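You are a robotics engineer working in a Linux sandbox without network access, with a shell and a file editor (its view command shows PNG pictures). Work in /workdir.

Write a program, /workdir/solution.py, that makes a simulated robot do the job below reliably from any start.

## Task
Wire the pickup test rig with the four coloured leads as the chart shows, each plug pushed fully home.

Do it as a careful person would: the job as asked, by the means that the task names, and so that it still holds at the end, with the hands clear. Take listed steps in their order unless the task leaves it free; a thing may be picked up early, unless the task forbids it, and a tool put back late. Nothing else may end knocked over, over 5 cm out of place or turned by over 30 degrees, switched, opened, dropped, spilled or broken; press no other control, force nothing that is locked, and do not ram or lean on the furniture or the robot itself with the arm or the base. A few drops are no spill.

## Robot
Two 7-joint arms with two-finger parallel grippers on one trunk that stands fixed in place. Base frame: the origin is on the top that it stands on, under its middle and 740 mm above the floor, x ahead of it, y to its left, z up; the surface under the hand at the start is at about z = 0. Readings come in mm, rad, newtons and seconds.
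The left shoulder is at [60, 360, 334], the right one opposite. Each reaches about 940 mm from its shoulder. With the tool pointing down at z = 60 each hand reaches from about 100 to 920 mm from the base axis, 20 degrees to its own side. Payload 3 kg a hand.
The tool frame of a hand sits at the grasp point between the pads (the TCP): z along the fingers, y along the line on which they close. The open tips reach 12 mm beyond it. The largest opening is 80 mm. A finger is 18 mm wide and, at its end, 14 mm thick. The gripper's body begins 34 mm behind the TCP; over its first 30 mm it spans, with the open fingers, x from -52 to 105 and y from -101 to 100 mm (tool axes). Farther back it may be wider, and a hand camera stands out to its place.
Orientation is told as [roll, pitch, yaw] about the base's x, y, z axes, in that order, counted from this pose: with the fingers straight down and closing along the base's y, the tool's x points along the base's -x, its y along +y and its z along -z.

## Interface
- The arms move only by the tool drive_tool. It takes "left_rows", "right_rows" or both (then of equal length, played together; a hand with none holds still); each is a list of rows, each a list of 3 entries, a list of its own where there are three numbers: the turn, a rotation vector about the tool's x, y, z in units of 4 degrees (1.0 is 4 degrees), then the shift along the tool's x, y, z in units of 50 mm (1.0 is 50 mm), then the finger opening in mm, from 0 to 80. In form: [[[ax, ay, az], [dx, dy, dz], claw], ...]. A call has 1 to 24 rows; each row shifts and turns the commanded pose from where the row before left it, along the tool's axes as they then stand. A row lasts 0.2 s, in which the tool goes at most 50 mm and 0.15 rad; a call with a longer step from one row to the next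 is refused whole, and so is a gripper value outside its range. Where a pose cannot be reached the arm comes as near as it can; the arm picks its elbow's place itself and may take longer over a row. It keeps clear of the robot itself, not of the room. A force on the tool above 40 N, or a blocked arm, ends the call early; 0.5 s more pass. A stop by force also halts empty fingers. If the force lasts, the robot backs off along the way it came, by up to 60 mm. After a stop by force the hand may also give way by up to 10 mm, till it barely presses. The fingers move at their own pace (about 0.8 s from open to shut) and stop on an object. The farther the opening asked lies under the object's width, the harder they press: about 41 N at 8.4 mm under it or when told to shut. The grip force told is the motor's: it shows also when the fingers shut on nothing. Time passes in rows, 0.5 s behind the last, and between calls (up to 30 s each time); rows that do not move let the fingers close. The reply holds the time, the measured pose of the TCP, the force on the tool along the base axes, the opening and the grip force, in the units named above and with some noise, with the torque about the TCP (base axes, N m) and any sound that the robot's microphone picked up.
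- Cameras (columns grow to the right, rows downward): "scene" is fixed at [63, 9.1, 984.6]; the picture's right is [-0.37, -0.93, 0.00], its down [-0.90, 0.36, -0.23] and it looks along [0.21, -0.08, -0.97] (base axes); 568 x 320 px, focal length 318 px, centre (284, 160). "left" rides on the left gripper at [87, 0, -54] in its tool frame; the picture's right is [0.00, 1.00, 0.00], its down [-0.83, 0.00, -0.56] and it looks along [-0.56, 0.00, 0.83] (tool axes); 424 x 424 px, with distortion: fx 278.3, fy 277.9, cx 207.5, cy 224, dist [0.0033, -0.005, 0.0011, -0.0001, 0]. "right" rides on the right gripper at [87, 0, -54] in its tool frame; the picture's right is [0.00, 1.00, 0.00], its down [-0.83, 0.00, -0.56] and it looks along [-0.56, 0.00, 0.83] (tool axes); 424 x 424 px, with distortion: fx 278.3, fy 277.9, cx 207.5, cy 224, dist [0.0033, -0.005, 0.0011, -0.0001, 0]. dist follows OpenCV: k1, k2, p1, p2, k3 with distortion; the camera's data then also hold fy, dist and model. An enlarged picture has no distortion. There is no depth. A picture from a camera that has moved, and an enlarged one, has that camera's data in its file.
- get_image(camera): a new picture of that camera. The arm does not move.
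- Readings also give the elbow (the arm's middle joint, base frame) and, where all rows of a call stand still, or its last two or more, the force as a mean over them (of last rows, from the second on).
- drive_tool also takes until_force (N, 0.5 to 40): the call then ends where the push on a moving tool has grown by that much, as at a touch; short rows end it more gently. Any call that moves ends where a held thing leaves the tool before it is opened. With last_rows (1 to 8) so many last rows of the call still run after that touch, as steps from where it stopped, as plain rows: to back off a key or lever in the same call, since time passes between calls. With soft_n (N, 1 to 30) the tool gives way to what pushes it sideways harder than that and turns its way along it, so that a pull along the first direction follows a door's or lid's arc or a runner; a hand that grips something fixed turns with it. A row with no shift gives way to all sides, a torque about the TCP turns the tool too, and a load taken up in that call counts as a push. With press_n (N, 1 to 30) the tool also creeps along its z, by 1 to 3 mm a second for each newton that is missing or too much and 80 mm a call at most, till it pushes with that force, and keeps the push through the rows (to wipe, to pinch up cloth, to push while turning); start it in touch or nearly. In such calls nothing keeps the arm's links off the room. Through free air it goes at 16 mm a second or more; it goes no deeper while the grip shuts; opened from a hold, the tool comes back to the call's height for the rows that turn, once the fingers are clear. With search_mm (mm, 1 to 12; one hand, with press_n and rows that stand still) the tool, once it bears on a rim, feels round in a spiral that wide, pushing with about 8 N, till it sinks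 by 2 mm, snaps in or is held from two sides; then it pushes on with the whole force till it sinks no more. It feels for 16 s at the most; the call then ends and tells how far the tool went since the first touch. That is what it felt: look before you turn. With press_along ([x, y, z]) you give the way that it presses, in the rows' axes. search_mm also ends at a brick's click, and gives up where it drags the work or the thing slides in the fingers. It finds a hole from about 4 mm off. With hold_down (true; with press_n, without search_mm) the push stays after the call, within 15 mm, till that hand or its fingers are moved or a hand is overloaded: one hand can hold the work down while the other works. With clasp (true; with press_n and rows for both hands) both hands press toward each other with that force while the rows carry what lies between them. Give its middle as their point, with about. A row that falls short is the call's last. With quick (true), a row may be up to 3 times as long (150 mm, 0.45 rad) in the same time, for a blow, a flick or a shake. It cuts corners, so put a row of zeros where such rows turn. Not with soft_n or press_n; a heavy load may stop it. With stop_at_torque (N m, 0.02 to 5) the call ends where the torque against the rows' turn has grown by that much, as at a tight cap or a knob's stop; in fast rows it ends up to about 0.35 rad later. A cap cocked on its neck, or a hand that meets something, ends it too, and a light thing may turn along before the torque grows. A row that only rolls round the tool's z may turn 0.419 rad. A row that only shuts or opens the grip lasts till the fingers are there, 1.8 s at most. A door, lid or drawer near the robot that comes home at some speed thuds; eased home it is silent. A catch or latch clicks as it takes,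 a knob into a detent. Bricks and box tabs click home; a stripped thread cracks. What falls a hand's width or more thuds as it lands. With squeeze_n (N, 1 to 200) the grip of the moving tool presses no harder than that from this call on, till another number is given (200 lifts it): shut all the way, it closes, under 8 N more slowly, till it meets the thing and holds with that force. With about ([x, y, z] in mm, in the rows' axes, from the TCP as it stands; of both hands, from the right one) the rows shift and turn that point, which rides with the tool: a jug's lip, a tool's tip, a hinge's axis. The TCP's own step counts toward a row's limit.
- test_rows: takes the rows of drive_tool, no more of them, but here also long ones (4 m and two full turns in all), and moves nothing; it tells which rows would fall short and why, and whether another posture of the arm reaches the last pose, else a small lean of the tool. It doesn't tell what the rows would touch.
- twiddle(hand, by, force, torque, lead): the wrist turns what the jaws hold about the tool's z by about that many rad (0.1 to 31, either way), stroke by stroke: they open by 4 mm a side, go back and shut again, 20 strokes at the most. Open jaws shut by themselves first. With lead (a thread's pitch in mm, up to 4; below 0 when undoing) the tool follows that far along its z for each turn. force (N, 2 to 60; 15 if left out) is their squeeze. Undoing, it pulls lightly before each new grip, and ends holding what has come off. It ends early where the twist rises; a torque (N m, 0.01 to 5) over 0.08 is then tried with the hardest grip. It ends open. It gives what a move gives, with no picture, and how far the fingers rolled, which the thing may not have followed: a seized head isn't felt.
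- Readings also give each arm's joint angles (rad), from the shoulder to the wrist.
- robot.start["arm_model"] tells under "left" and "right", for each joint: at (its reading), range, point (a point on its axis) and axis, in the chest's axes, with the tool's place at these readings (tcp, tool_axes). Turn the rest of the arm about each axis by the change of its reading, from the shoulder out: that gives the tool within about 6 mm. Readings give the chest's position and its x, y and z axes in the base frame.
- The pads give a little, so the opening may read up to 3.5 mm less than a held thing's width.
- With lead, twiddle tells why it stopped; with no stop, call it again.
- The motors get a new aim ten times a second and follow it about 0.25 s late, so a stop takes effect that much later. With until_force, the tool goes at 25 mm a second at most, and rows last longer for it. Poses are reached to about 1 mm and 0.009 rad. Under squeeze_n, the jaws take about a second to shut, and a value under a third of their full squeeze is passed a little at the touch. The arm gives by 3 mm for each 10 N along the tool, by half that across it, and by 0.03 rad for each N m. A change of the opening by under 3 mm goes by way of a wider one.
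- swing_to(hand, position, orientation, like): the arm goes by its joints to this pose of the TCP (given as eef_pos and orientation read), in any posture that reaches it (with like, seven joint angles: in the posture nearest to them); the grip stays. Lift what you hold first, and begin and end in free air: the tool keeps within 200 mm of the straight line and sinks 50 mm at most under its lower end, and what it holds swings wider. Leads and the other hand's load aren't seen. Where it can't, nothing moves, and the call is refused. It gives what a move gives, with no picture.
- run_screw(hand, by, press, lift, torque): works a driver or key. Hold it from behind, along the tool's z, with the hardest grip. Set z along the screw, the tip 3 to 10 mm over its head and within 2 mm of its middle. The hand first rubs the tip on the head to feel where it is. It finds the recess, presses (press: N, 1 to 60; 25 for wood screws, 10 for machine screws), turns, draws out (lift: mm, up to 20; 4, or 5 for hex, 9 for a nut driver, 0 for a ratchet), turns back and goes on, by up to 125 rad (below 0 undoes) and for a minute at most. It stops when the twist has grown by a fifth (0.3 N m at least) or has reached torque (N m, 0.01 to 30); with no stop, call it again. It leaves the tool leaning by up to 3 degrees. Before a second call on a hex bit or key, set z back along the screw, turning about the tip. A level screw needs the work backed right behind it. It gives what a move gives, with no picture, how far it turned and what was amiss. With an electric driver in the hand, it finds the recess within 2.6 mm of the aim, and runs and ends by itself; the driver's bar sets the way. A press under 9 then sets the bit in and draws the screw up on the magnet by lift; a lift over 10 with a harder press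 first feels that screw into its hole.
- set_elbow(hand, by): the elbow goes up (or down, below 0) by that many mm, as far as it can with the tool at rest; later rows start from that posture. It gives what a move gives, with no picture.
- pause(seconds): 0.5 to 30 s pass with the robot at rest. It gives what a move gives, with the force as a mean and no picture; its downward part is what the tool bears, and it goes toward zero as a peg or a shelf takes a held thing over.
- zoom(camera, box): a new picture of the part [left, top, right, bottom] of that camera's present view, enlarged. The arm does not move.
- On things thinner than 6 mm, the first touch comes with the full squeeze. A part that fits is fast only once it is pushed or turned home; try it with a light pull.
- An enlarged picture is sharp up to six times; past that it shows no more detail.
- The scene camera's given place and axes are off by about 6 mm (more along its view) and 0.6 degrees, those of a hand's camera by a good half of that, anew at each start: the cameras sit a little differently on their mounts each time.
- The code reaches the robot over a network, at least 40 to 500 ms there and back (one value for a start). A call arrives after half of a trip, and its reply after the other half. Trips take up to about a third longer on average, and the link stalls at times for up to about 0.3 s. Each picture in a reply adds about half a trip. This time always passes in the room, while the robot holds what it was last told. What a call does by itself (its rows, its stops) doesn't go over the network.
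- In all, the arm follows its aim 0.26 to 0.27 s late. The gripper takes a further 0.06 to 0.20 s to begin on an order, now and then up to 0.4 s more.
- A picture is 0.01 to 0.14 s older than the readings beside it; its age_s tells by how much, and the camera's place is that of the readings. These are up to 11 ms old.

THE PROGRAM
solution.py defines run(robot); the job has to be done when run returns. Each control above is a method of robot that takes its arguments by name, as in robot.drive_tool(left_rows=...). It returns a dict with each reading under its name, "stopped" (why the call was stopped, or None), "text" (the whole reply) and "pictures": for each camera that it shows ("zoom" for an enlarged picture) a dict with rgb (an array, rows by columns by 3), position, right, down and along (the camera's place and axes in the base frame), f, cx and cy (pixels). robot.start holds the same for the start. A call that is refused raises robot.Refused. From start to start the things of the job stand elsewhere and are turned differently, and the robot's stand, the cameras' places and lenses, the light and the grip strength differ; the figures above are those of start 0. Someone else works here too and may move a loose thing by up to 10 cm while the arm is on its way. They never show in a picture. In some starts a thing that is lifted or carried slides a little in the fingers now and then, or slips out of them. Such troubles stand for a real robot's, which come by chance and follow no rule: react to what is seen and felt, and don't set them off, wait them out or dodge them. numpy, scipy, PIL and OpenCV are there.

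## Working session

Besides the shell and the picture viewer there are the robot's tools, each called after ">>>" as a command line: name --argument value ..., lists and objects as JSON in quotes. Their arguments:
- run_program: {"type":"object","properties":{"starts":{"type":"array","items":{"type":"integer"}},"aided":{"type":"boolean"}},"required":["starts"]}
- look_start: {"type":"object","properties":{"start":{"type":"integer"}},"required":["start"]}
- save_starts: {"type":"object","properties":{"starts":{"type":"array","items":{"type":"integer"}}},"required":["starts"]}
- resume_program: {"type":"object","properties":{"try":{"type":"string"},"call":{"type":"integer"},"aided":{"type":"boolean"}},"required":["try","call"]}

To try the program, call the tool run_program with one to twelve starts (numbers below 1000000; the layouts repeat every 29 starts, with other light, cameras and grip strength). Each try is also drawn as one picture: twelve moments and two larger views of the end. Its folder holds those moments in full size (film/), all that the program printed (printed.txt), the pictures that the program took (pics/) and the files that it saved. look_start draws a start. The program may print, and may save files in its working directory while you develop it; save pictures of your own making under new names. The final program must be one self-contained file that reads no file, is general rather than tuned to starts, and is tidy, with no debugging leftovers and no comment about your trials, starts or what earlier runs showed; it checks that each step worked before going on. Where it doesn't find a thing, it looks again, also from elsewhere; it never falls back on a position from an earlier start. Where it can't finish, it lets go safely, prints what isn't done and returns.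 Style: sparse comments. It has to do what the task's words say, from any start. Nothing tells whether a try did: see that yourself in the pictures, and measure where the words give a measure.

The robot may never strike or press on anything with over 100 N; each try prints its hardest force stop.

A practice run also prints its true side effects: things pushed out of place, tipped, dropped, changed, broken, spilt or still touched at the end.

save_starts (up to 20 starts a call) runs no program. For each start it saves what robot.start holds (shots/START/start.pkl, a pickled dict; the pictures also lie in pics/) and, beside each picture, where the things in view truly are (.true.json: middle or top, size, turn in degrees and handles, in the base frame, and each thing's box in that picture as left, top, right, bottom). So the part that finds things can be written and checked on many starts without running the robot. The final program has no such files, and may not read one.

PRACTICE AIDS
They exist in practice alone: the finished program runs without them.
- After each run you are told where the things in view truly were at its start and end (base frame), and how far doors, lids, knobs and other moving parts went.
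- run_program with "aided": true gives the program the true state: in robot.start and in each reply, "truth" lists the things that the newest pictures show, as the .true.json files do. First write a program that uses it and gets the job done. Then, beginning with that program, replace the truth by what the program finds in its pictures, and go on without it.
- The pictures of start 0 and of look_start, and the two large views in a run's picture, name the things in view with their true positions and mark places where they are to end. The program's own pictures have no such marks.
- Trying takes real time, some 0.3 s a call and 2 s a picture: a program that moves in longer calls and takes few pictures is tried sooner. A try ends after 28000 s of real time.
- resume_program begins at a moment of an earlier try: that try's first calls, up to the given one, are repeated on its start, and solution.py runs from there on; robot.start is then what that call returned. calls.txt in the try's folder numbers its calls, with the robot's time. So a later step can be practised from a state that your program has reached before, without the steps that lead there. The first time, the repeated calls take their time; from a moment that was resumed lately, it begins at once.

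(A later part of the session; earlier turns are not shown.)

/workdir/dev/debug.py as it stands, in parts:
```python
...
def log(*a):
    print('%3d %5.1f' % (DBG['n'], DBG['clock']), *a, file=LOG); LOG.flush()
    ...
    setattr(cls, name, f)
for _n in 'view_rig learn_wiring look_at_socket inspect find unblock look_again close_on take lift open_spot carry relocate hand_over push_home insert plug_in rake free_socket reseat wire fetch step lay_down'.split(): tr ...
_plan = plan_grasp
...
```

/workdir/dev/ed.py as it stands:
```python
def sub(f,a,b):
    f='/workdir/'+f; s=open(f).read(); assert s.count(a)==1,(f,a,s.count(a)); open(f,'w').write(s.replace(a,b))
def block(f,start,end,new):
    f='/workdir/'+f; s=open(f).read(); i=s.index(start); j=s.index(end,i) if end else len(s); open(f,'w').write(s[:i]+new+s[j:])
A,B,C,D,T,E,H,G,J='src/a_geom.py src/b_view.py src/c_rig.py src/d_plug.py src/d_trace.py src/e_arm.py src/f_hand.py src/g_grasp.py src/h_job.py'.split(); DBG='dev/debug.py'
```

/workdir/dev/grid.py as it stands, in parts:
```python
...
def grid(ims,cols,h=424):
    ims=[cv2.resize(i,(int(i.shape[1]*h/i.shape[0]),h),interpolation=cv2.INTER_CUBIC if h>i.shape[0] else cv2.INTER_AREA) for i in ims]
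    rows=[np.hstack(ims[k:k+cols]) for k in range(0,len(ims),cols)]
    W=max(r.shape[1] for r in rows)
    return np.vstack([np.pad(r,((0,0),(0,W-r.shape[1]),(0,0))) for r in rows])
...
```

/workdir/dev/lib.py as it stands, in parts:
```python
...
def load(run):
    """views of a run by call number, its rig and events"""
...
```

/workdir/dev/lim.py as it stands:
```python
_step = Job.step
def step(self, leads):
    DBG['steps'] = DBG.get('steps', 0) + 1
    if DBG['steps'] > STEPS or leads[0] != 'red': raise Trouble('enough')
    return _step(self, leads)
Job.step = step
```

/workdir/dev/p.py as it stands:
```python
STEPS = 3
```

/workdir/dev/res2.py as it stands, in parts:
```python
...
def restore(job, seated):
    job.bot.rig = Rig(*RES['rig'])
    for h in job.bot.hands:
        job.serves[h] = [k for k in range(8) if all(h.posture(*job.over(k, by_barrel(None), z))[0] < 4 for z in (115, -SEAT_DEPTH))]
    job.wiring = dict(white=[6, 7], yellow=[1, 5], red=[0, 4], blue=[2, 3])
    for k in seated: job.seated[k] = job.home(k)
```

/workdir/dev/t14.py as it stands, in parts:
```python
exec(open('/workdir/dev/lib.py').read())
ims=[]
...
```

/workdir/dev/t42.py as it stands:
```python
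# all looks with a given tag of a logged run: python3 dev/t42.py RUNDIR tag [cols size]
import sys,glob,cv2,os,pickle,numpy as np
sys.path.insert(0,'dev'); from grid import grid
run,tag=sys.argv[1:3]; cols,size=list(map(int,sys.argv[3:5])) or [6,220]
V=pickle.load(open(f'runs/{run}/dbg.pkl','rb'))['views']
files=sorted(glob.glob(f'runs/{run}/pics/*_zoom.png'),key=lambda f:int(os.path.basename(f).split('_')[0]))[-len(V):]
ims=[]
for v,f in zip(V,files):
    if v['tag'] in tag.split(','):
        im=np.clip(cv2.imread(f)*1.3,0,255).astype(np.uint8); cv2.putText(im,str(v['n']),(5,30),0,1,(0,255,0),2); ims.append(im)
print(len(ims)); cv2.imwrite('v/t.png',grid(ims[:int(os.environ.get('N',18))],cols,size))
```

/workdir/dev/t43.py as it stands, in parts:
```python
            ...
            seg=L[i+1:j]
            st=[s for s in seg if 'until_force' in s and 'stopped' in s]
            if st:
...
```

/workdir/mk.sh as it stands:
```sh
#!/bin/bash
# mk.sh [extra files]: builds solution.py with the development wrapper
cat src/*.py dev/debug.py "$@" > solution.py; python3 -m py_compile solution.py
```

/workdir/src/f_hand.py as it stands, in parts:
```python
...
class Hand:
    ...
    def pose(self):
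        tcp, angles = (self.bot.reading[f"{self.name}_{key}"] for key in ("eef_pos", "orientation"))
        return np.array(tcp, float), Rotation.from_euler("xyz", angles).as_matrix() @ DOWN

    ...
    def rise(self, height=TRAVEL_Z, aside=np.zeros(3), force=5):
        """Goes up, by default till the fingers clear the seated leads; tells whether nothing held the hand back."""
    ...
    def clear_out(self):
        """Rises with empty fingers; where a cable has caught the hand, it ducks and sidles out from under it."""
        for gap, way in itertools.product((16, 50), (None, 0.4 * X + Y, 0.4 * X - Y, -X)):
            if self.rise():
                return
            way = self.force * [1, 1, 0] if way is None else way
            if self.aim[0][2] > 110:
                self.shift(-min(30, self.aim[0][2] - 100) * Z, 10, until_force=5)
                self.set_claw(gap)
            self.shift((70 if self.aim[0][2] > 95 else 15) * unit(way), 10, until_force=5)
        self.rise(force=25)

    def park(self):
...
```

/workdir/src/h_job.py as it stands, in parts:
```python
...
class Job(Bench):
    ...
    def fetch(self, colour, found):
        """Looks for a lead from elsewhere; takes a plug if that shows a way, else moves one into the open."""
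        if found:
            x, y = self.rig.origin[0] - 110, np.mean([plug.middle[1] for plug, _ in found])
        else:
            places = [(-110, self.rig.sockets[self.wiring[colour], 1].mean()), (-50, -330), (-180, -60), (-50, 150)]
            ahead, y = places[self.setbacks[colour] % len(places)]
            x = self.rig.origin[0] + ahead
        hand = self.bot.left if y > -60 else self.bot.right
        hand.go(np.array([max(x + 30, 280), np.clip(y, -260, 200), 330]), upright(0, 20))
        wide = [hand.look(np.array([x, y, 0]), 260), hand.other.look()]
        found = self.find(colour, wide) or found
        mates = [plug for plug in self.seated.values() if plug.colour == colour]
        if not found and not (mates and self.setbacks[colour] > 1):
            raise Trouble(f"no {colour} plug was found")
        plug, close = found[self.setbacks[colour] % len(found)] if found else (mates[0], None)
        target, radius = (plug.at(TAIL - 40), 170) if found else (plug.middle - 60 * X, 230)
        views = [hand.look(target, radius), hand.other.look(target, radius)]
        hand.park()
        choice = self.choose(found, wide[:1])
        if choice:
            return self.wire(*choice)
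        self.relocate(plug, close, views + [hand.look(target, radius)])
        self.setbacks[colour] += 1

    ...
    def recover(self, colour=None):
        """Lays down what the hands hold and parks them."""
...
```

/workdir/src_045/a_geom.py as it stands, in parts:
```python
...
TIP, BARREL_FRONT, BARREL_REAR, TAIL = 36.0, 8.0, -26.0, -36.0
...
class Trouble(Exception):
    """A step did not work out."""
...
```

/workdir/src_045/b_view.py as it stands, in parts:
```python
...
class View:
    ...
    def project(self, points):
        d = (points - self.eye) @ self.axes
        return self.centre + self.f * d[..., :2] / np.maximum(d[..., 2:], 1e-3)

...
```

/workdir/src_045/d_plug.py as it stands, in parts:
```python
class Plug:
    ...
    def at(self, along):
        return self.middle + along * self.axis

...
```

```bash
cd /workdir; grep -v '   look\|   height\|     \. ' runs/055_start1061/log.txt | cut -c1-230 | head -70; N=12 python3 dev/t42.py 055_start1061 step,fetch 4 400
```

```text
  4 552.6 > inspect []
  8 552.6 > look_at_socket [4]
 15 562.6    seated [0, 1, 5, 6, 7] {}
 15 562.6 > step []
 17 562.6 > find [red]
 19 562.6 < find [[<red [ 499.4 -229.7   17.2] [ 0.193 -0.978 -0.082] 0.73> [v18 v19]]]
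 19 562.6       truth [([499.0, -230.0, 17.0], 65), ([410.0, 100.0, 51.0], 1)]
 19 562.6    plan <red [ 499.4 -229.7   17.2] [ 0.193 -0.978 -0.082] 0.73> None 0.1s
 19 562.6 > unblock []
 19 562.6    plan <red [ 499.4 -229.7   17.2] [ 0.193 -0.978 -0.082] 0.73> None 0.1s
 19 562.6 > fetch [red]
 22 567.9 > find [red]
 26 567.9 < find []
 26 567.9       truth [([499.0, -230.0, 17.0], 65), ([410.0, 100.0, 51.0], 1)]
 29 573.2    plan <red [ 499.4 -229.7   17.2] [ 0.193 -0.978 -0.082] 0.73> None 0.1s
 30 573.2 > relocate [<red [ 499.4 -229.7   17.2] [ 0.193 -0.978 -0.082] 0.73>]
 30 573.2    plan <red [ 499.4 -229.7   17.2] [ 0.193 -0.978 -0.082] 0.73> None 0.0s
 30 573.2    plan <red [ 499.4 -229.7   17.2] [ 0.193 -0.978 -0.082] 0.73> None 0.1s
 30 573.2    trace 222 [ 492.7 -195.5   19. ] [444.2 -24.9  84.7] [19.  7.  4. 24. 43. 51. 65. 82.]
 30 573.2    plan <red [ 491.  -184.2   15.4] [ 0.094 -0.996  0.   ] 0.00> <G right [456.6 -41.8  74.6] (4.4, 192.0, 26.0, array([  0. ,   0. , 100.8]), 17.5)> 0.1s
 30 573.2 > open_spot [<red [ 499.4 -229.7   17.2] [ 0.193 -0.978 -0.082] 0.73> <G right [456.6 -41.8  74.6] (4.4, 192.0, 26.0, array([  0. ,   0. , 100.8]), 17.5)> v27]
 30 573.2    plan <red [ 299.7 -100.     7. ] [ 0.193 -0.981 -0.   ] 0.00> <G right [ 304.  -122.3   14.4] (6.4, 0, 20.0, array([  0. ,  10. , 101.1]), 1.8)> 0.1s
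 30 573.2 < open_spot [-199.7  129.7   -0. ]
 30 573.2 > carry [<G right [456.6 -41.8  74.6] (4.4, 192.0, 26.0, array([  0. ,   0. , 100.8]), 17.5)> <red [ 499.4 -229.7   17.2] [ 0.193 -0.978 -0.082] 0.73> [-199.7  129.7   -0. ]]
 30 573.2 > take [<G right [456.6 -41.8  74.6] (4.4, 192.0, 26.0, array([  0. ,   0. , 100.8]), 17.5)>]
 33 582.3 > close_on [<G right [456.6 -41.8  74.6] (4.4, 192.0, 26.0, array([  0. ,   0. , 100.8]), 17.5)> [456.6 -41.8  74.6]]
 36 586.2 < close_on True
 45 609.6 > inspect []
 49 609.6 > look_at_socket [4]
 56 619.5    seated [0, 1, 5, 6, 7] {}
 56 619.5 > step []
 58 619.5 > find [red]
 70 619.5 < find []
 70 619.5       truth [([492.0, -141.0, 25.0], 48), ([410.0, 100.0, 52.0], 1)]
 70 619.5 > unblock []
 70 619.5 > fetch [red]
 73 626.1 > find [red]
 79 626.1 < find []
 79 626.1       truth [([492.0, -141.0, 25.0], 48), ([410.0, 100.0, 52.0], 1)]
 79 626.1 !! fetch no red plug was found
 80 631.4 > inspect []
 84 631.4 > look_at_socket [4]
 91 641.4    seated [0, 1, 5, 6, 7] {}
 91 641.4 > step []
 93 641.4 > find [red]
101 641.4 < find []
101 641.4       truth [([492.0, -141.0, 25.0], 48), ([410.0, 100.0, 52.0], 1)]
101 641.4 > unblock []
101 641.4 > fetch [red]
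104 647.9 > find [red]
110 647.9 < find []
110 647.9       truth [([492.0, -141.0, 25.0], 48), ([410.0, 100.0, 52.0], 1)]
114 653.9 > relocate [<red [409.  100.3  51. ] [-0. -0. -1.] 0.00> None]
114 653.9    trace 402 [409.3  99.8  84.1] [481.9 -93.3  77.5] [ 84. 108. 115. 118. 109. 103.  83.  60.  47.  45.  46.  44.  61.  76.]
114 653.9    plan <red [491.5 -87.   74.1] [-0.826 -0.564  0.   ] 0.00> <G right [491.5 -87.   75.6] (4.4, 12.0, 26.0, array([ 0. ,  0. , 34.3]), 12.3)> 0.1s
114 653.9 > open_spot [<red [481.9 -93.3  77.5] [-0.805 -0.523  0.281] 0.00> <G right [491.5 -87.   75.6] (4.4, 12.0, 26.0, array([ 0. ,  0. , 34.3]), 12.3)> v111]
114 653.9    plan <red [299.7 -75.    7. ] [-0.839 -0.545  0.   ] 0.00> <G left [279.5 -88.1  13.4] (6.4, 0, 20.0, array([ 0.,  0., 33.]), 1.8)> 0.0s
114 653.9 < open_spot [-182.2   18.3   -0. ]
114 653.9 > carry [<G right [491.5 -87.   75.6] (4.4, 12.0, 26.0, array([ 0. ,  0. , 34.3]), 12.3)> <red [481.9 -93.3  77.5] [-0.805 -0.523  0.281] 0.00> [-182.2   18.3   -0. ]]
114 653.9 > take [<G right [491.5 -87.   75.6] (4.4, 12.0, 26.0, array([ 0. ,  0. , 34.3]), 12.3)>]
117 665.8 > close_on [<G right [491.5 -87.   75.6] (4.4, 12.0, 26.0, array([ 0. ,  0. , 34.3]), 12.3)> [491.5 -87.   75.6]]
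120 669.8 < close_on True
128 707.5 > inspect []
132 707.5 > look_at_socket [4]
139 717.3    seated [0, 1, 5, 6, 7] {}
Traceback (most recent call last):
  File "solution.py", line 1781, in run
    globals().get('main', Job.run)(job); job.report(); print(dict(job.setbacks))
    ~~~~~~~~~~~~~~~~~~~~~~~~~~~~~~^^^^^
  File "solution.py", line 1806, in main
18
```

View /workdir/v/t.png

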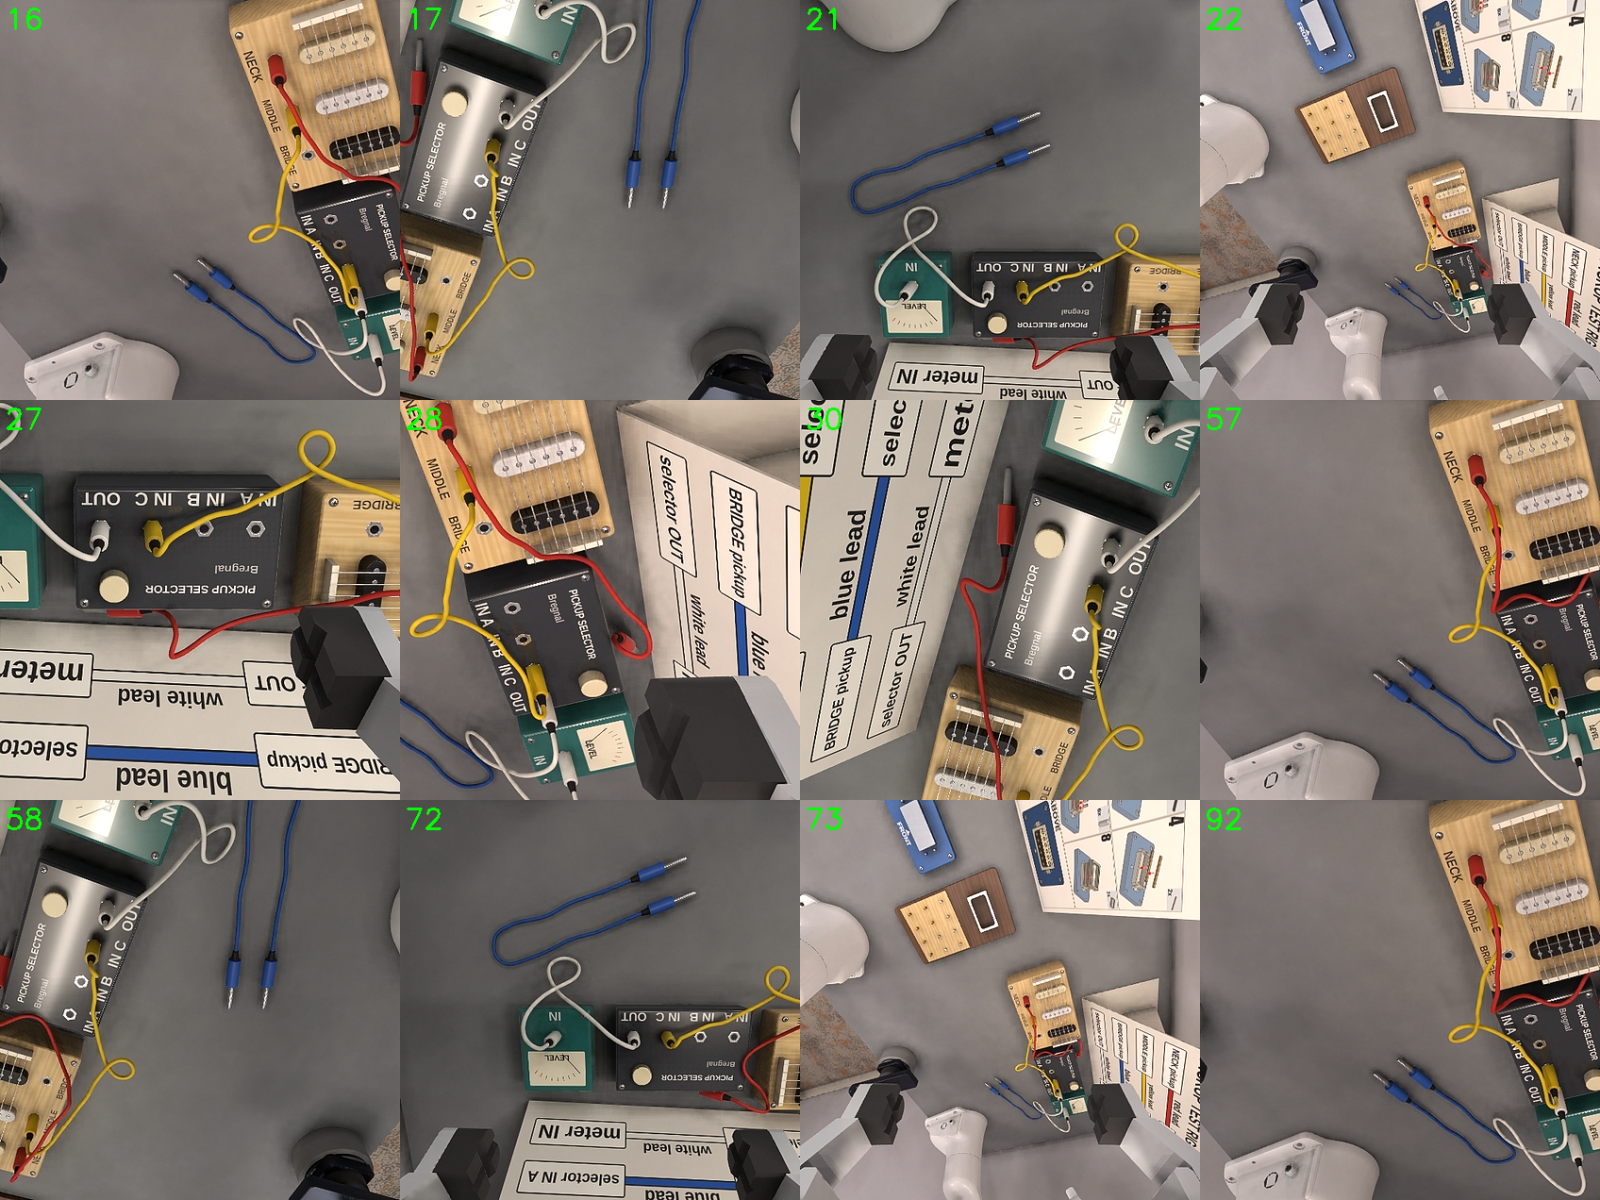

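```bash
cd /workdir; python3 - <<'EOF'
exec(open('dev/ed.py').read())
sub(J,'''        mates = [plug for plug in self.seated.values() if plug.colour == colour]
        if not found and not (mates and self.setbacks[colour] > 1):
            raise Trouble(f"no {colour} plug was found")
        plug, close = found[self.setbacks[colour] % len(found)] if found else (mates[0], None)
        target, radius = (plug.at(TAIL - 40), 170) if found else (plug.middle - 60 * X, 230)
''','''        mates = [(plug, None) for plug in self.seated.values() if plug.colour == colour]
        ends = found + mates if self.setbacks[colour] > 1 else found
        if not ends:
            raise Trouble(f"no {colour} plug was found")
        plug, close = ends[self.setbacks[colour] % len(ends)]
        target, radius = (plug.at(TAIL - 40), 170) if close else (plug.middle - 60 * X, 230)
''')
sub(DBG,"insert plug_in","withdraw insert plug_in")
EOF
echo "STEPS = 9" > dev/p.py; ./mk.sh dev/res3.py dev/p.py dev/lim.py
```

```text
(no output)
```

>>> resume_program --try "045_start1061" --call 369 --aided true

```text
start 1061: the program ran to its end; ended at 890 s after 281 calls; force stops 1, the hardest at 40 N; side effects: none; picture: runs/056_start1061/film.png
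truly, at the start (base frame, mm): red patch lead middle [190.0, 58.0, 5.0]; red jack plug middle [154.0, -71.0, 8.0], turned 10.0 degrees; red jack plug middle [207.0, -74.0, 7.0], turned -174.0 degrees; yellow patch lead middle [302.0, 127.0, 3.0]; yellow jack plug middle [317.0, -7.0, 7.0], turned -111.0 degrees; yellow jack plug middle [354.0, 0.0, 7.0], turned -126.0 degrees; blue patch lead middle [276.0, -334.0, 3.0]; blue jack plug middle [210.0, -214.0, 7.0], turned 11.0 degrees; blue jack plug middle [248.0, -200.0, 7.0], turned 5.0 degrees; white patch lead middle [358.0, -304.0, 24.0]; white jack plug middle [305.0, -186.0, 7.0], turned -158.0 degrees; white jack plug middle [343.0, -171.0, 7.0], turned -157.0 degrees; wiring chart middle [617.0, -187.0, 133.0], turned -93.0 degrees
truly, at the end (base frame, mm): red patch lead middle [492.0, -29.0, 58.0]; red jack plug middle [517.0, -181.0, 8.0], turned 175.0 degrees; red jack plug middle [410.0, 100.0, 52.0], turned 90.0 degrees; yellow patch lead middle [377.0, -82.0, 81.0]; yellow jack plug middle [410.0, 40.0, 51.0], turned 94.0 degrees; yellow jack plug middle [410.0, -201.0, 51.0], turned 130.0 degrees; blue patch lead middle [276.0, -334.0, 3.0]; blue jack plug middle [210.0, -214.0, 7.0], turned 11.0 degrees; blue jack plug middle [248.0, -200.0, 7.0], turned 5.0 degrees; white patch lead middle [366.0, -320.0, 68.0]; white jack plug middle [410.0, -340.0, 51.0], turned 138.0 degrees; white jack plug middle [410.0, -243.0, 51.0], turned 93.0 degrees
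The red lead needs another try: the red cable cannot be gripped.
The red lead needs another try: the red cable cannot be gripped.
The red lead needs another try: the red cable cannot be gripped.
The red lead needs another try: the fingers did not get hold of the lead.
The red lead needs another try: the red cable cannot be gripped.
The red lead needs another try: the red cable cannot be gripped.
The red lead needs another try: the red cable cannot be gripped.
The red lead needs another try: the red cable cannot be gripped.
The red lead needs another try: the red cable cannot be gripped.
solution.py", line 1678, in run
    self.step(sorted(leads, key=lambda colour: self.setbacks[colour] // 9))
    ~~~~~~~~~^^^^^^^^^^^^^^^^^^^^^^^^^^^^^^^^^^^^^^^^^^^^^^^^^^^^^^^^^^^^^^
  File "solution.py", line 1812, in step
    if DBG['steps'] > STEPS or leads[0] != 'red': raise Trouble('enough')
                                                  ^^^^^^^^^^^^^^^^^^^^^^^
<run_path>.Trouble: enough
```

```bash
cd /workdir; grep  'relocate\|trace\|plan <\|close_on\|!!\|open_spot\|stopped' runs/056_start1061/log.txt | cut -c1-260 | grep -v 'plan.*None 0.[01]s' | head -50; cat dev/ev.py | head -5; ls dev | tr '\n' ' '; grep -ln "events" dev/*.py
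```

```text
 34 632.2 > relocate [<red [ 509.5 -185.7    8.3] [ 0.332 -0.932 -0.142] 0.85>]
 34 632.2    trace 72 [ 498.6 -153.9   12.4] [ 491.2 -147.1   65.3] [12. 32. 60.]
 34 632.2 !! relocate the red cable cannot be gripped
 34 632.2 !! fetch the red cable cannot be gripped
 66 658.9 > relocate [<red [ 508.2 -183.7    7. ] [ 0.307 -0.952  0.   ] 0.73>]
 66 658.9    trace 78 [ 497.5 -150.4    8.7] [ 486.  -148.4   72.8] [ 9. 34. 61.]
 66 658.9 !! relocate the red cable cannot be gripped
 66 658.9 !! fetch the red cable cannot be gripped
 94 686.5 > relocate [<red [ 509.6 -186.4    8. ] [ 0.335 -0.933 -0.132] 0.84>]
 94 686.5    trace 78 [ 498.7 -154.7    9.8] [ 490.6 -148.4   69.1] [10. 30. 58.]
 94 686.5 !! relocate the red cable cannot be gripped
 94 686.5 !! fetch the red cable cannot be gripped
128 713.8 > relocate [<red [409.  100.3  51. ] [-0. -0. -1.] 0.00> None]
128 713.8    trace 402 [409.1 101.7  87.6] [482.9 -96.2  79. ] [ 88. 107. 109. 101.  92.  80.  58.  37.  20.  22.  35.  48.  66.  77.]
128 713.8    plan <red [ 485.1 -107.2   74.7] [-0.221  0.975  0.   ] 0.00> <G left [ 493.  -128.1   68. ] (4.4, 36.0, 26.0, array([  0. ,   0. , -32.2]), 13.5)> 0.3s
128 713.8 > open_spot [<red [482.9 -96.2  79. ] [-0.183  0.917  0.355] 0.00> <G left [ 493.  -128.1   68. ] (4.4, 36.0, 26.0, array([  0. ,   0. , -32.2]), 13.5)> v124]
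128 713.8    plan <red [ 274.7 -100.     7. ] [-0.196  0.981  0.   ] 0.00> <G left [270.  -76.5  13.4] (6.4, 0, 20.0, array([  0. ,   0. , -78.7]), 0.5)> 0.0s
128 713.8 < open_spot [-208.2   -3.8   -0. ]
131 728.5 > close_on [<G left [ 493.  -128.1   68. ] (4.4, 36.0, 26.0, array([  0. ,   0. , -32.2]), 13.5)> [ 493.  -128.1   68. ]]
135 733.6 < close_on False
135 733.6 !! take the fingers did not get hold of the lead
137 733.6 !! carry the fingers did not get hold of the lead
137 733.6 !! relocate the fingers did not get hold of the lead
137 733.6 !! fetch the fingers did not get hold of the lead
166 766.9 > relocate [<red [ 515.6 -180.5    9.6] [ 0.116 -0.987 -0.112] 0.90>]
166 766.9    plan <red [ 515.6 -180.5    9.6] [ 0.116 -0.987 -0.112] 0.90> None 0.4s
166 766.9    trace 72 [ 510.  -149.6   11.9] [ 525.6 -126.1   63. ] [12. 30. 57.]
166 766.9 !! relocate the red cable cannot be gripped
166 766.9 !! fetch the red cable cannot be gripped
192 792.1 > relocate [<red [409.  100.3  51. ] [-0. -0. -1.] 0.00> None]
192 792.1    trace 396 [410.2  99.6  86.7] [506.3 -97.3  56.9] [ 87. 107. 107.  99.  88.  75.  51.  27.  12.  12.  18.  35.  52.  57.]
192 792.1    plan <red [ 511.9 -106.4   51.6] [-0.458  0.889  0.   ] 0.00> None 0.3s
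192 792.1 !! relocate the red cable cannot be gripped
192 792.1 !! fetch the red cable cannot be gripped
220 821.4 > relocate [<red [ 517.5 -181.5    8.7] [ 0.182 -0.973 -0.141] 0.73>]
220 821.4    trace 72 [ 509.5 -151.1   12.1] [ 526.8 -121.2   58.2] [12. 27. 53.]
220 821.4 !! relocate the red cable cannot be gripped
220 821.4 !! fetch the red cable cannot be gripped
244 845.5 > relocate [<red [409.  100.3  51. ] [-0. -0. -1.] 0.00> None]
244 845.5    trace 384 [407.5 101.3  84.7] [ 545.5 -156.1    6. ] [ 85. 108. 109. 100.  90.  79.  56.  32.  18.  14.  24.  39.  22.]
244 845.5    plan <red [ 540.4 -136.9   35.2] [-0.011 -1.    -0.   ] 0.00> None 0.3s
244 845.5 !! relocate the red cable cannot be gripped
244 845.5 !! fetch the red cable cannot be gripped
268 873.8 > relocate [<red [ 516.4 -180.6    7. ] [ 0.105 -0.995  0.   ] 0.82>]
268 873.8    plan <red [ 516.4 -180.6    7. ] [ 0.105 -0.995  0.   ] 0.82> None 0.4s
268 873.8    trace 162 [ 513.  -145.8    8.7] [498.4 -44.9 111. ] [  9.  33.  58.  73.  89. 107.]
268 873.8    plan <red [ 511.  -138.2   17.7] [ 0.214 -0.977 -0.   ] 0.00> None 0.4s
268 873.8 !! relocate the red cable cannot be gripped
268 873.8 !! fetch the red cable cannot be gripped
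# short digest of runs: python3 dev/ev.py 015
import sys,glob,re
for f in sorted(glob.glob(f'/workdir/runs/{sys.argv[1]}_start*/log.txt'),key=lambda f:int(f.split('start')[1].split('/')[0])):
    L=open(f).read().split('\n'); print('==',f.split('/')[-2],L[-2] if len(L)>1 else '')
    col='';last=None
base.py debug.py e1.py e2.py e3.py e4.py e5.py e6.py e7.py ed.py ev.py grid.py k1.py k2.py kin.py lib.py lim.py m1.py m2.py m3.py m4.py m5.py mkres.py mkres2.py mkres3.py p.py res2.py res3.py res_data.py sl.sh t1.py t10.py t11.py t12.py t13.py t14.py t15.py t16.py t17.py t18.py t19.py t2.py t20.py t21.py t22.py t23.py t24.py t25.py t26.py t3.py t30.py t31.py t32.py t33.py t34.py t4.py t40.py t41.py t42.py t43.py t5.py t6.py t7.py t8.py t9.py tail_views.py vf.py vt.py x1.py x10.py x2.py x3.py x4.py x5.py x6.py x7.py x8.py x9.py dev/debug.py
dev/lib.py
dev/m4.py
```

```bash
cd /workdir; cat dev/vt.py; cat dev/lib.py
```

```text
import sys,glob,re
for f in sorted(glob.glob(f'/workdir/runs/{sys.argv[1]}_start*/log.txt'),key=lambda f:int(f.split('start')[1].split('/')[0])):
    L=open(f).read().split('\n'); step=''
    for i,l in enumerate(L):
        if '> hand_over' in l: step='H'
        if '> insert' in l: step='I'
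        if '< see_held' in l and 'vs truth' in L[i+1]:
            g=lambda s: re.sub(r'\s+',' ',s.split('vs truth')[1]).replace('tilt','t').replace('true','/')
            if len(sys.argv)<3 or step==sys.argv[2]: print(f.split('/')[-2][9:],l[:3],step,l.split('<')[2].split()[0][0],g(L[i+1]),'->',g(L[i+2]),l[-5:-1])
import sys,pickle,time,json,glob,os
exec(''.join(open(f).read() for f in sorted(glob.glob('/workdir/src/*.py'))))
sys.path.insert(0,'/workdir/dev'); from grid import grid
np.set_printoptions(precision=2,suppress=True,linewidth=190)
def start(s): return pickle.load(open(f'/workdir/shots/{s}/start.pkl','rb'))
def load(run):
    """views of a run by call number, its rig and events"""
    d=pickle.load(open(f'/workdir/runs/{run}/dbg.pkl','rb')); files=sorted(glob.glob(f'/workdir/runs/{run}/pics/*_zoom.png'),key=lambda f:int(os.path.basename(f).split('_')[0]))
    cams={}
    for h,c in d['cams'].items(): cams[h]=Camera.__new__(Camera); vars(cams[h]).update(c)
    V={}
    for m,f in zip(d['views'],files[len(files)-len(d['views']):]):
        v=View(dict(rgb=cv2.imread(f)[...,::-1].copy(),f=m['f'],cx=m['centre'][0],cy=m['centre'][1]),cams[m['hand']],m['hands']); v.meta=m; v.file=f; V[m['n']]=v
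    return V,d['rig'] and Rig(*d['rig']),d['events']
def P(d): return Plug(d['colour'],d['middle'],d['axis'],d['score'])
def draw(v,plugs,size=None):
    im=v.rgb[...,::-1].copy()
    for i,p in enumerate(plugs):
        col=[(0,255,0),(255,0,255),(255,255,0)][i%3]
        a,b=outline_probes(0); pts=v.project(probe_points(v,p.middle[None],p.axis[None],np.vstack([a,[[TIP,0,0,0],[TAIL,0,0,0]]]))[0])
        for x in pts: cv2.circle(im,tuple(np.round(x).astype(int)),1,col,-1)
    return im
def fake_job(s, rig):
    """a Job with both hands parked, for offline planning tests"""
    class R: pass
    r=R(); r.start=dict(start(s)); job=Job(r); bot=job.bot; bot.rig=rig
    for h in bot.hands:
        q=h.arm.postures(*h.parking); q=q[h.arm.strain(q).argmin()]
        bot.reading[h.name+'_joint angles']=q; bot.reading[h.name+'_eef_pos']=h.parking[0]
    return job
```

```bash
cd /workdir; cat > dev/t44.py <<'EOF'
exec(open('/workdir/dev/lib.py').read())
V,rig,ev=load(sys.argv[1]); ims=[]
for e in [ev[int(i)] for i in sys.argv[2].split(',')]:
    for n in e[2]:
        im=V[n].rgb[...,::-1].copy(); s=2; im=cv2.resize(im,None,fx=s,fy=s,interpolation=cv2.INTER_CUBIC)
        for x in V[n].project(e[3]): cv2.circle(im,tuple(np.round(x*s).astype(int)),2,(0,255,0),-1)
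        cv2.putText(im,str(n),(5,40),0,1.4,(0,255,0),3); ims.append(im)
cv2.imwrite('/workdir/v/t.png',grid(ims,3,500))
EOF
python3 dev/t44.py 056_start1061 0,3,5
```

```text
(no output)
```

View /workdir/v/t.png

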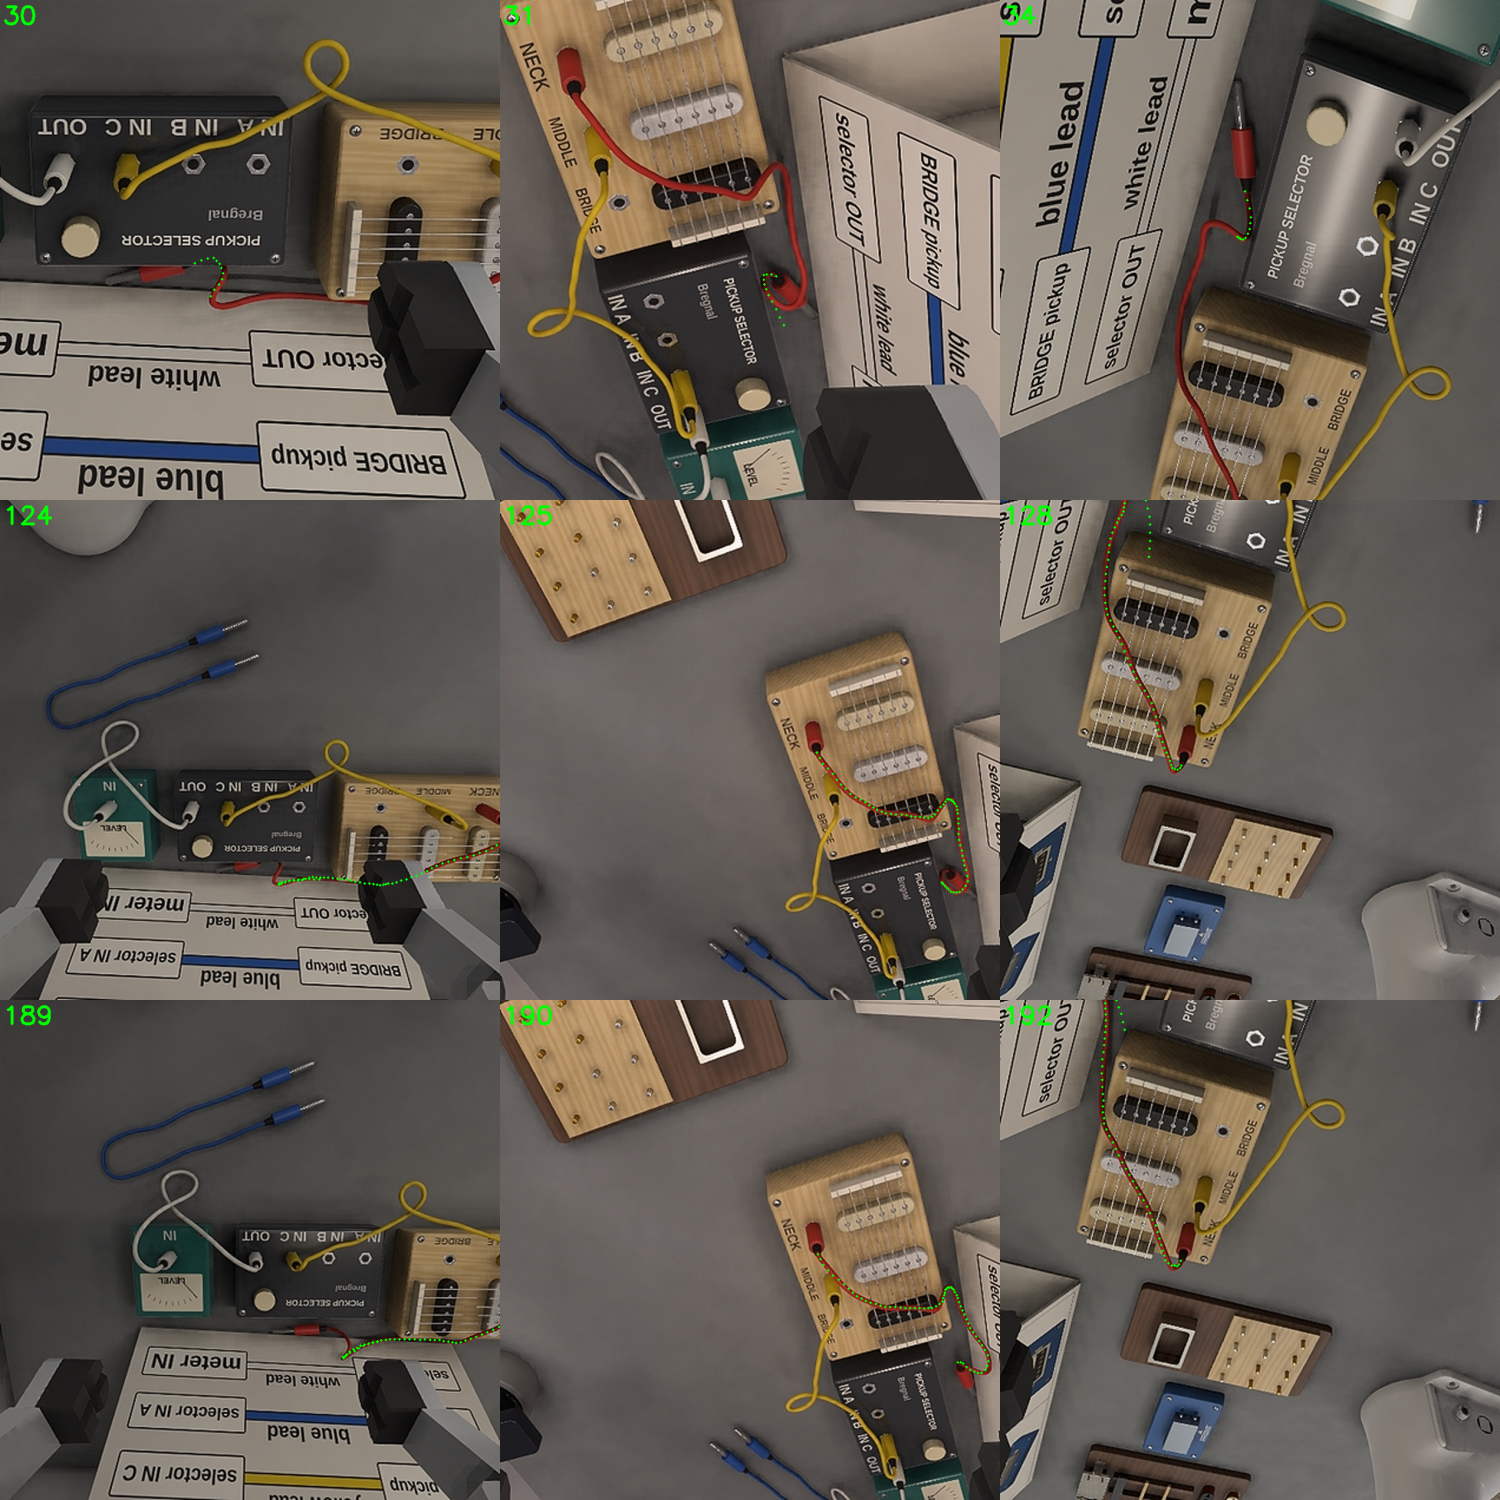

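```bash
cd /workdir; grep -l "until_force': 25" runs/*/log.txt; python3 - <<'EOF'
exec(open('dev/ed.py').read())
sub(H,'''        self.rise(force=25)
''','''        if not self.rise(force=10):
            raise Trouble(f"the {self.name} hand is caught")
''')
EOF
cat > dev/x11.py <<'EOF'
def main(job):
    restore(job, [6, 7, 1, 5, 0, 4])
    hand = next(h for h in job.bot.hands if not h.parked)
    hand.claw = 50.0 if hand.gap > 35 else 20.0
    log(hand.pose[0], hand.gap, hand.force)
    job.recover()
EOF
./mk.sh dev/res2.py dev/x11.py
```

```text
runs/023_start21/log.txt
runs/023_start7/log.txt
runs/049_start1061/log.txt
```

>>> resume_program --try "045_start1061" --call 323 --aided true

```text
start 1061: the program ran to its end; ended at 584 s after 28 calls; force stops 0; side effects: none; picture: runs/057_start1061/film.png
truly, at the start (base frame, mm): red patch lead middle [190.0, 58.0, 5.0]; red jack plug middle [154.0, -71.0, 8.0], turned 10.0 degrees; red jack plug middle [207.0, -74.0, 7.0], turned -174.0 degrees; yellow patch lead middle [302.0, 127.0, 3.0]; yellow jack plug middle [317.0, -7.0, 7.0], turned -111.0 degrees; yellow jack plug middle [354.0, 0.0, 7.0], turned -126.0 degrees; blue patch lead middle [276.0, -334.0, 3.0]; blue jack plug middle [210.0, -214.0, 7.0], turned 11.0 degrees; blue jack plug middle [248.0, -200.0, 7.0], turned 5.0 degrees; white patch lead middle [358.0, -304.0, 24.0]; white jack plug middle [305.0, -186.0, 7.0], turned -158.0 degrees; white jack plug middle [343.0, -171.0, 7.0], turned -157.0 degrees; wiring chart middle [617.0, -187.0, 133.0], turned -93.0 degrees
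truly, at the end (base frame, mm): red patch lead middle [417.0, -66.0, 116.0]; red jack plug middle [410.0, -159.0, 53.0], turned 54.0 degrees; red jack plug middle [410.0, 100.0, 51.0], turned 91.0 degrees; yellow patch lead middle [376.0, -81.0, 82.0]; yellow jack plug middle [410.0, 40.0, 51.0], turned 94.0 degrees; yellow jack plug middle [410.0, -201.0, 51.0], turned 128.0 degrees; blue patch lead middle [276.0, -334.0, 3.0]; blue jack plug middle [210.0, -214.0, 7.0], turned 11.0 degrees; blue jack plug middle [248.0, -200.0, 7.0], turned 5.0 degrees; white patch lead middle [366.0, -320.0, 68.0]; white jack plug middle [410.0, -340.0, 51.0], turned 138.0 degrees; white jack plug middle [410.0, -243.0, 51.0], turned 93.0 degrees
Not done: the blue plug in BRIDGE pickup, the blue plug in selector IN A.
{}
```

```bash
cd /workdir; sed -E "s/ q \[[^]]*\]//; s/'until_force'/uf/; s/ stopped in row/ STOP/; s/\(right hand.*//; s/  +/ /g" runs/057_start1061/log.txt | cut -c1-130; echo; grep -B22 -A4 "until_force': 25" runs/023_start21/log.txt | sed -E "s/ q \[[^]]*\]//; s/'until_force'/uf/; s/ stopped in row/ STOP/; s/\((right|left) hand.*//; s/  +/ /g" | cut -c1-130 | head -50
```

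```text
 0 0.0 [ 394.8 -163. 118.4] 48.3 [ 5.6 11. -14.3]
 1 539.9 . l 1 [420.6 329.9 499.8] F [-0.7 -0.1 0.1] g 79.9
 2 541.0 . r 8 {uf: 5} [ 394.5 -162. 117.9] F [ 5. 8.9 -11.9] g 48.9 STOP 2 
 3 542.6 . r 2 {uf: 5} [ 394.8 -163.6 106. ] F [-0.5 3.4 1.6] g 49.6 STOP 2 
 4 543.8 . r 1 [ 394.6 -165.2 104.9] F [ 0.7 -0.3 0.5] g 15.9
 5 545.6 . r 7 {uf: 5} [ 404. -147.5 105.2] F [-2.1 -4.2 1.2] g 16.4 STOP 3 
 6 547.0 . r 9 {uf: 5} [ 403.6 -147.9 114.5] F [-1.1 -1.1 0.8] g 15.7 STOP 2 
 7 548.2 . r 8 {uf: 5} [ 404. -147.8 118.3] F [-0.9 -1.5 -0.2] g 15.7 STOP 2 
 8 549.5 . r 2 {uf: 5} [ 404.8 -147.9 111.9] F [-1.8 -1.8 -0.5] g 16.0 STOP 2 
 9 550.3 . r 1 [ 404.7 -147.8 111.8] F [-1.1 -2.4 0.2] g 16.0
 10 551.5 . r 7 {uf: 5} [ 405.5 -143.9 111.1] F [-2. -4.5 0.8] g 16.5 STOP 2 
 11 552.9 . r 8 {uf: 5} [ 405.3 -143.3 118.8] F [-1.8 -3. -1.1] g 16.2 STOP 2 
 12 554.0 . r 8 {uf: 5} [ 405.4 -143.5 120.2] F [ 0.1 -2. -2.1] g 16.2 STOP 1 
 13 555.2 . r 3 {uf: 5} [ 406.1 -142.7 115.8] F [-0.8 -1.9 0.2] g 15.8 STOP 3 
 14 556.1 . r 1 [ 406.1 -142.8 115.7] F [-1. 0. 0.8] g 15.8
 15 558.4 . r 7 {uf: 5} [ 418.6 -173.3 115.3] F [-1.6 3.1 0.4] g 15.9 STOP 5 
 16 560.3 . r 8 {uf: 5} [ 418.5 -173.1 135.7] F [-0.7 2.2 -3.2] g 15.1 STOP 3 
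 17 562.1 . r 3 {uf: 5} [ 419. -174.3 116.1] F [-0.6 -1. 2.6] g 15.4 STOP 3 
 18 563.0 . r 1 [ 418.9 -174.3 116.2] F [-0.7 -0.8 1.4] g 15.4
 19 566.3 . r 7 {uf: 5} [ 359.9 -173.3 115.9] F [ 3. 2. -1.2] g 15.4 STOP 7 
 20 568.2 . r 8 {uf: 5} [ 360.2 -173. 138.4] F [ 4.7 2.8 -3.4] g 14.9 STOP 3 
 21 570.1 . r 3 {uf: 5} [ 359.3 -174.1 108.8] F [1.5 2.3 0.6] g 15.3
 22 571.3 . r 1 [ 361.9 -171.5 110.1] F [6.9 9.8 0.3] g 48.6
 23 574.1 . r 7 {uf: 5} [ 398. -151.1 107.5] F [-1.7 -3. 0.9] g 50.9 STOP 6 
 24 578.6 . r 9 {uf: 5} [ 398.1 -151.1 205.8] F [ 0. -0.2 -0.8] g 50.4
 25 582.3 . r 0 swing err [-0.3 -0.2 -0.3] [ 419.7 -330.2 499.7] F [-0.6 -0.7 0.2] g 50.4
 26 583.6 . r 1 [ 419.8 -330.1 499.6] F [-0.4 0.1 -1.2] g 80.1
 26 583.6 real 106

614 1041.9 . r 5 {uf: 4} [280.6 5. 25.3] F [ 6.4 -2. 2.5] g 31.4
615 1043.3 . r 1 [281.7 4.5 25.8] F [ 4.8 -3.3 2.1] g 44.1
616 1048.3 . r 16 {uf: 5} [278.3 6. 123.5] F [ 4.6 -2.6 -1.5] g 44.0 STOP 10 
617 1049.8 . r 7 {uf: 5} [279.4 4.8 136.7] F [ 6.2 -2.8 -2.8] g 44.0 STOP 2 
618 1051.6 . r 3 {uf: 5} [278.7 5.7 107.5] F [ 1.7 -0.1 -1. ] g 44.1
619 1052.6 . r 1 [278.9 5.4 107.3] F [ 0.6 -1.9 -0.2] g 50.2
620 1053.9 . r 4 {uf: 5} [271.6 4.6 107.3] F [ 5. -2.3 -0.7] g 50.2 STOP 2 
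621 1055.6 . r 9 {uf: 5} [273. 3.8 124. ] F [ 6.9 -3. -2.8] g 50.1 STOP 3 
622 1057.0 . r 7 {uf: 5} [275.2 2.2 131.7] F [ 6.6 -2.7 -3. ] g 50.1 STOP 2 
623 1058.8 . r 3 {uf: 5} [272.5 3.4 103.9] F [ 2.3 -1.4 -0.4] g 50.3
624 1059.5 . r 1 [272.3 2.5 103.6] F [ 2.2 -1.2 -0.2] g 50.3
625 1061.0 . r 4 {uf: 5} [266.9 -4.3 103. ] F [ 4.9 1.3 -1.3] g 50.8 STOP 2 
626 1062.7 . r 9 {uf: 5} [268.6 -4.4 120.8] F [ 6.4 1.2 -2.1] g 50.8 STOP 3 
627 1064.0 . r 8 {uf: 5} [269.2 -4.1 127.1] F [ 8.9 -0.5 -4. ] g 50.8 STOP 2 
628 1065.8 . r 3 {uf: 5} [266.6 -3.2 98.7] F [ 4. -0.1 -0.5] g 50.5
629 1066.6 . r 1 [266.6 -3.2 98.6] F [ 3.7 0. -0.5] g 50.5
630 1068.4 . r 4 {uf: 5} [267.6 15.1 98.3] F [ 3.9 -1.7 -0.5] g 50.5 STOP 3 
631 1070.1 . r 9 {uf: 5} [268.5 14.5 115.5] F [ 7.1 0. -2.2] g 50.4 STOP 3 
632 1071.4 . r 8 {uf: 5} [269.9 14. 123.4] F [ 6.7 -0.3 -3.2] g 50.4 STOP 2 
633 1073.2 . r 3 {uf: 5} [268.8 14.1 94.1] F [ 2. 0.4 -0.4] g 50.4
634 1074.0 . r 1 [269. 13.9 94.2] F [ 2.2 -0.6 -0.2] g 50.4
635 1076.2 . r 4 {uf: 5} [269.4 -24.2 93.2] F [ 2.5 1.6 -0.7] g 50.4
636 1080.2 . r 10 {uf: 25} [277.1 -26.9 162.4] F [12.5 3.1 -7.1] g 50.9 STOP 8 
637 1082.4 . r 4 {uf: 25} [282.3 -28.6 175.4] F [ 13.1 3.9 -10. ] g 52.4 STOP 3 
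638 1083.7 . r 0 swing err [ -62.4 271. -268.5] [357.6 -59. 231.5] F [ 4.5 10.6 -14.7] g 58.4 stopped 
639 1084.7 . r 4 {uf: 8} [357. -57.6 228.2] F [ 3.3 12. -12.1] g 52.1 STOP 1 
639 1084.7 > lay_down [right yellow]
640 1089.5 . r 0 swing err [ 0. -0.4 -0.4] [279.7 69.6 204.6] F [-0.1 -0.8 0.6] g 50.6
```

```bash
cd /workdir; ./mk.sh; python3 -m pyflakes solution.py 2>/dev/null | head
```

```text
(no output)
```

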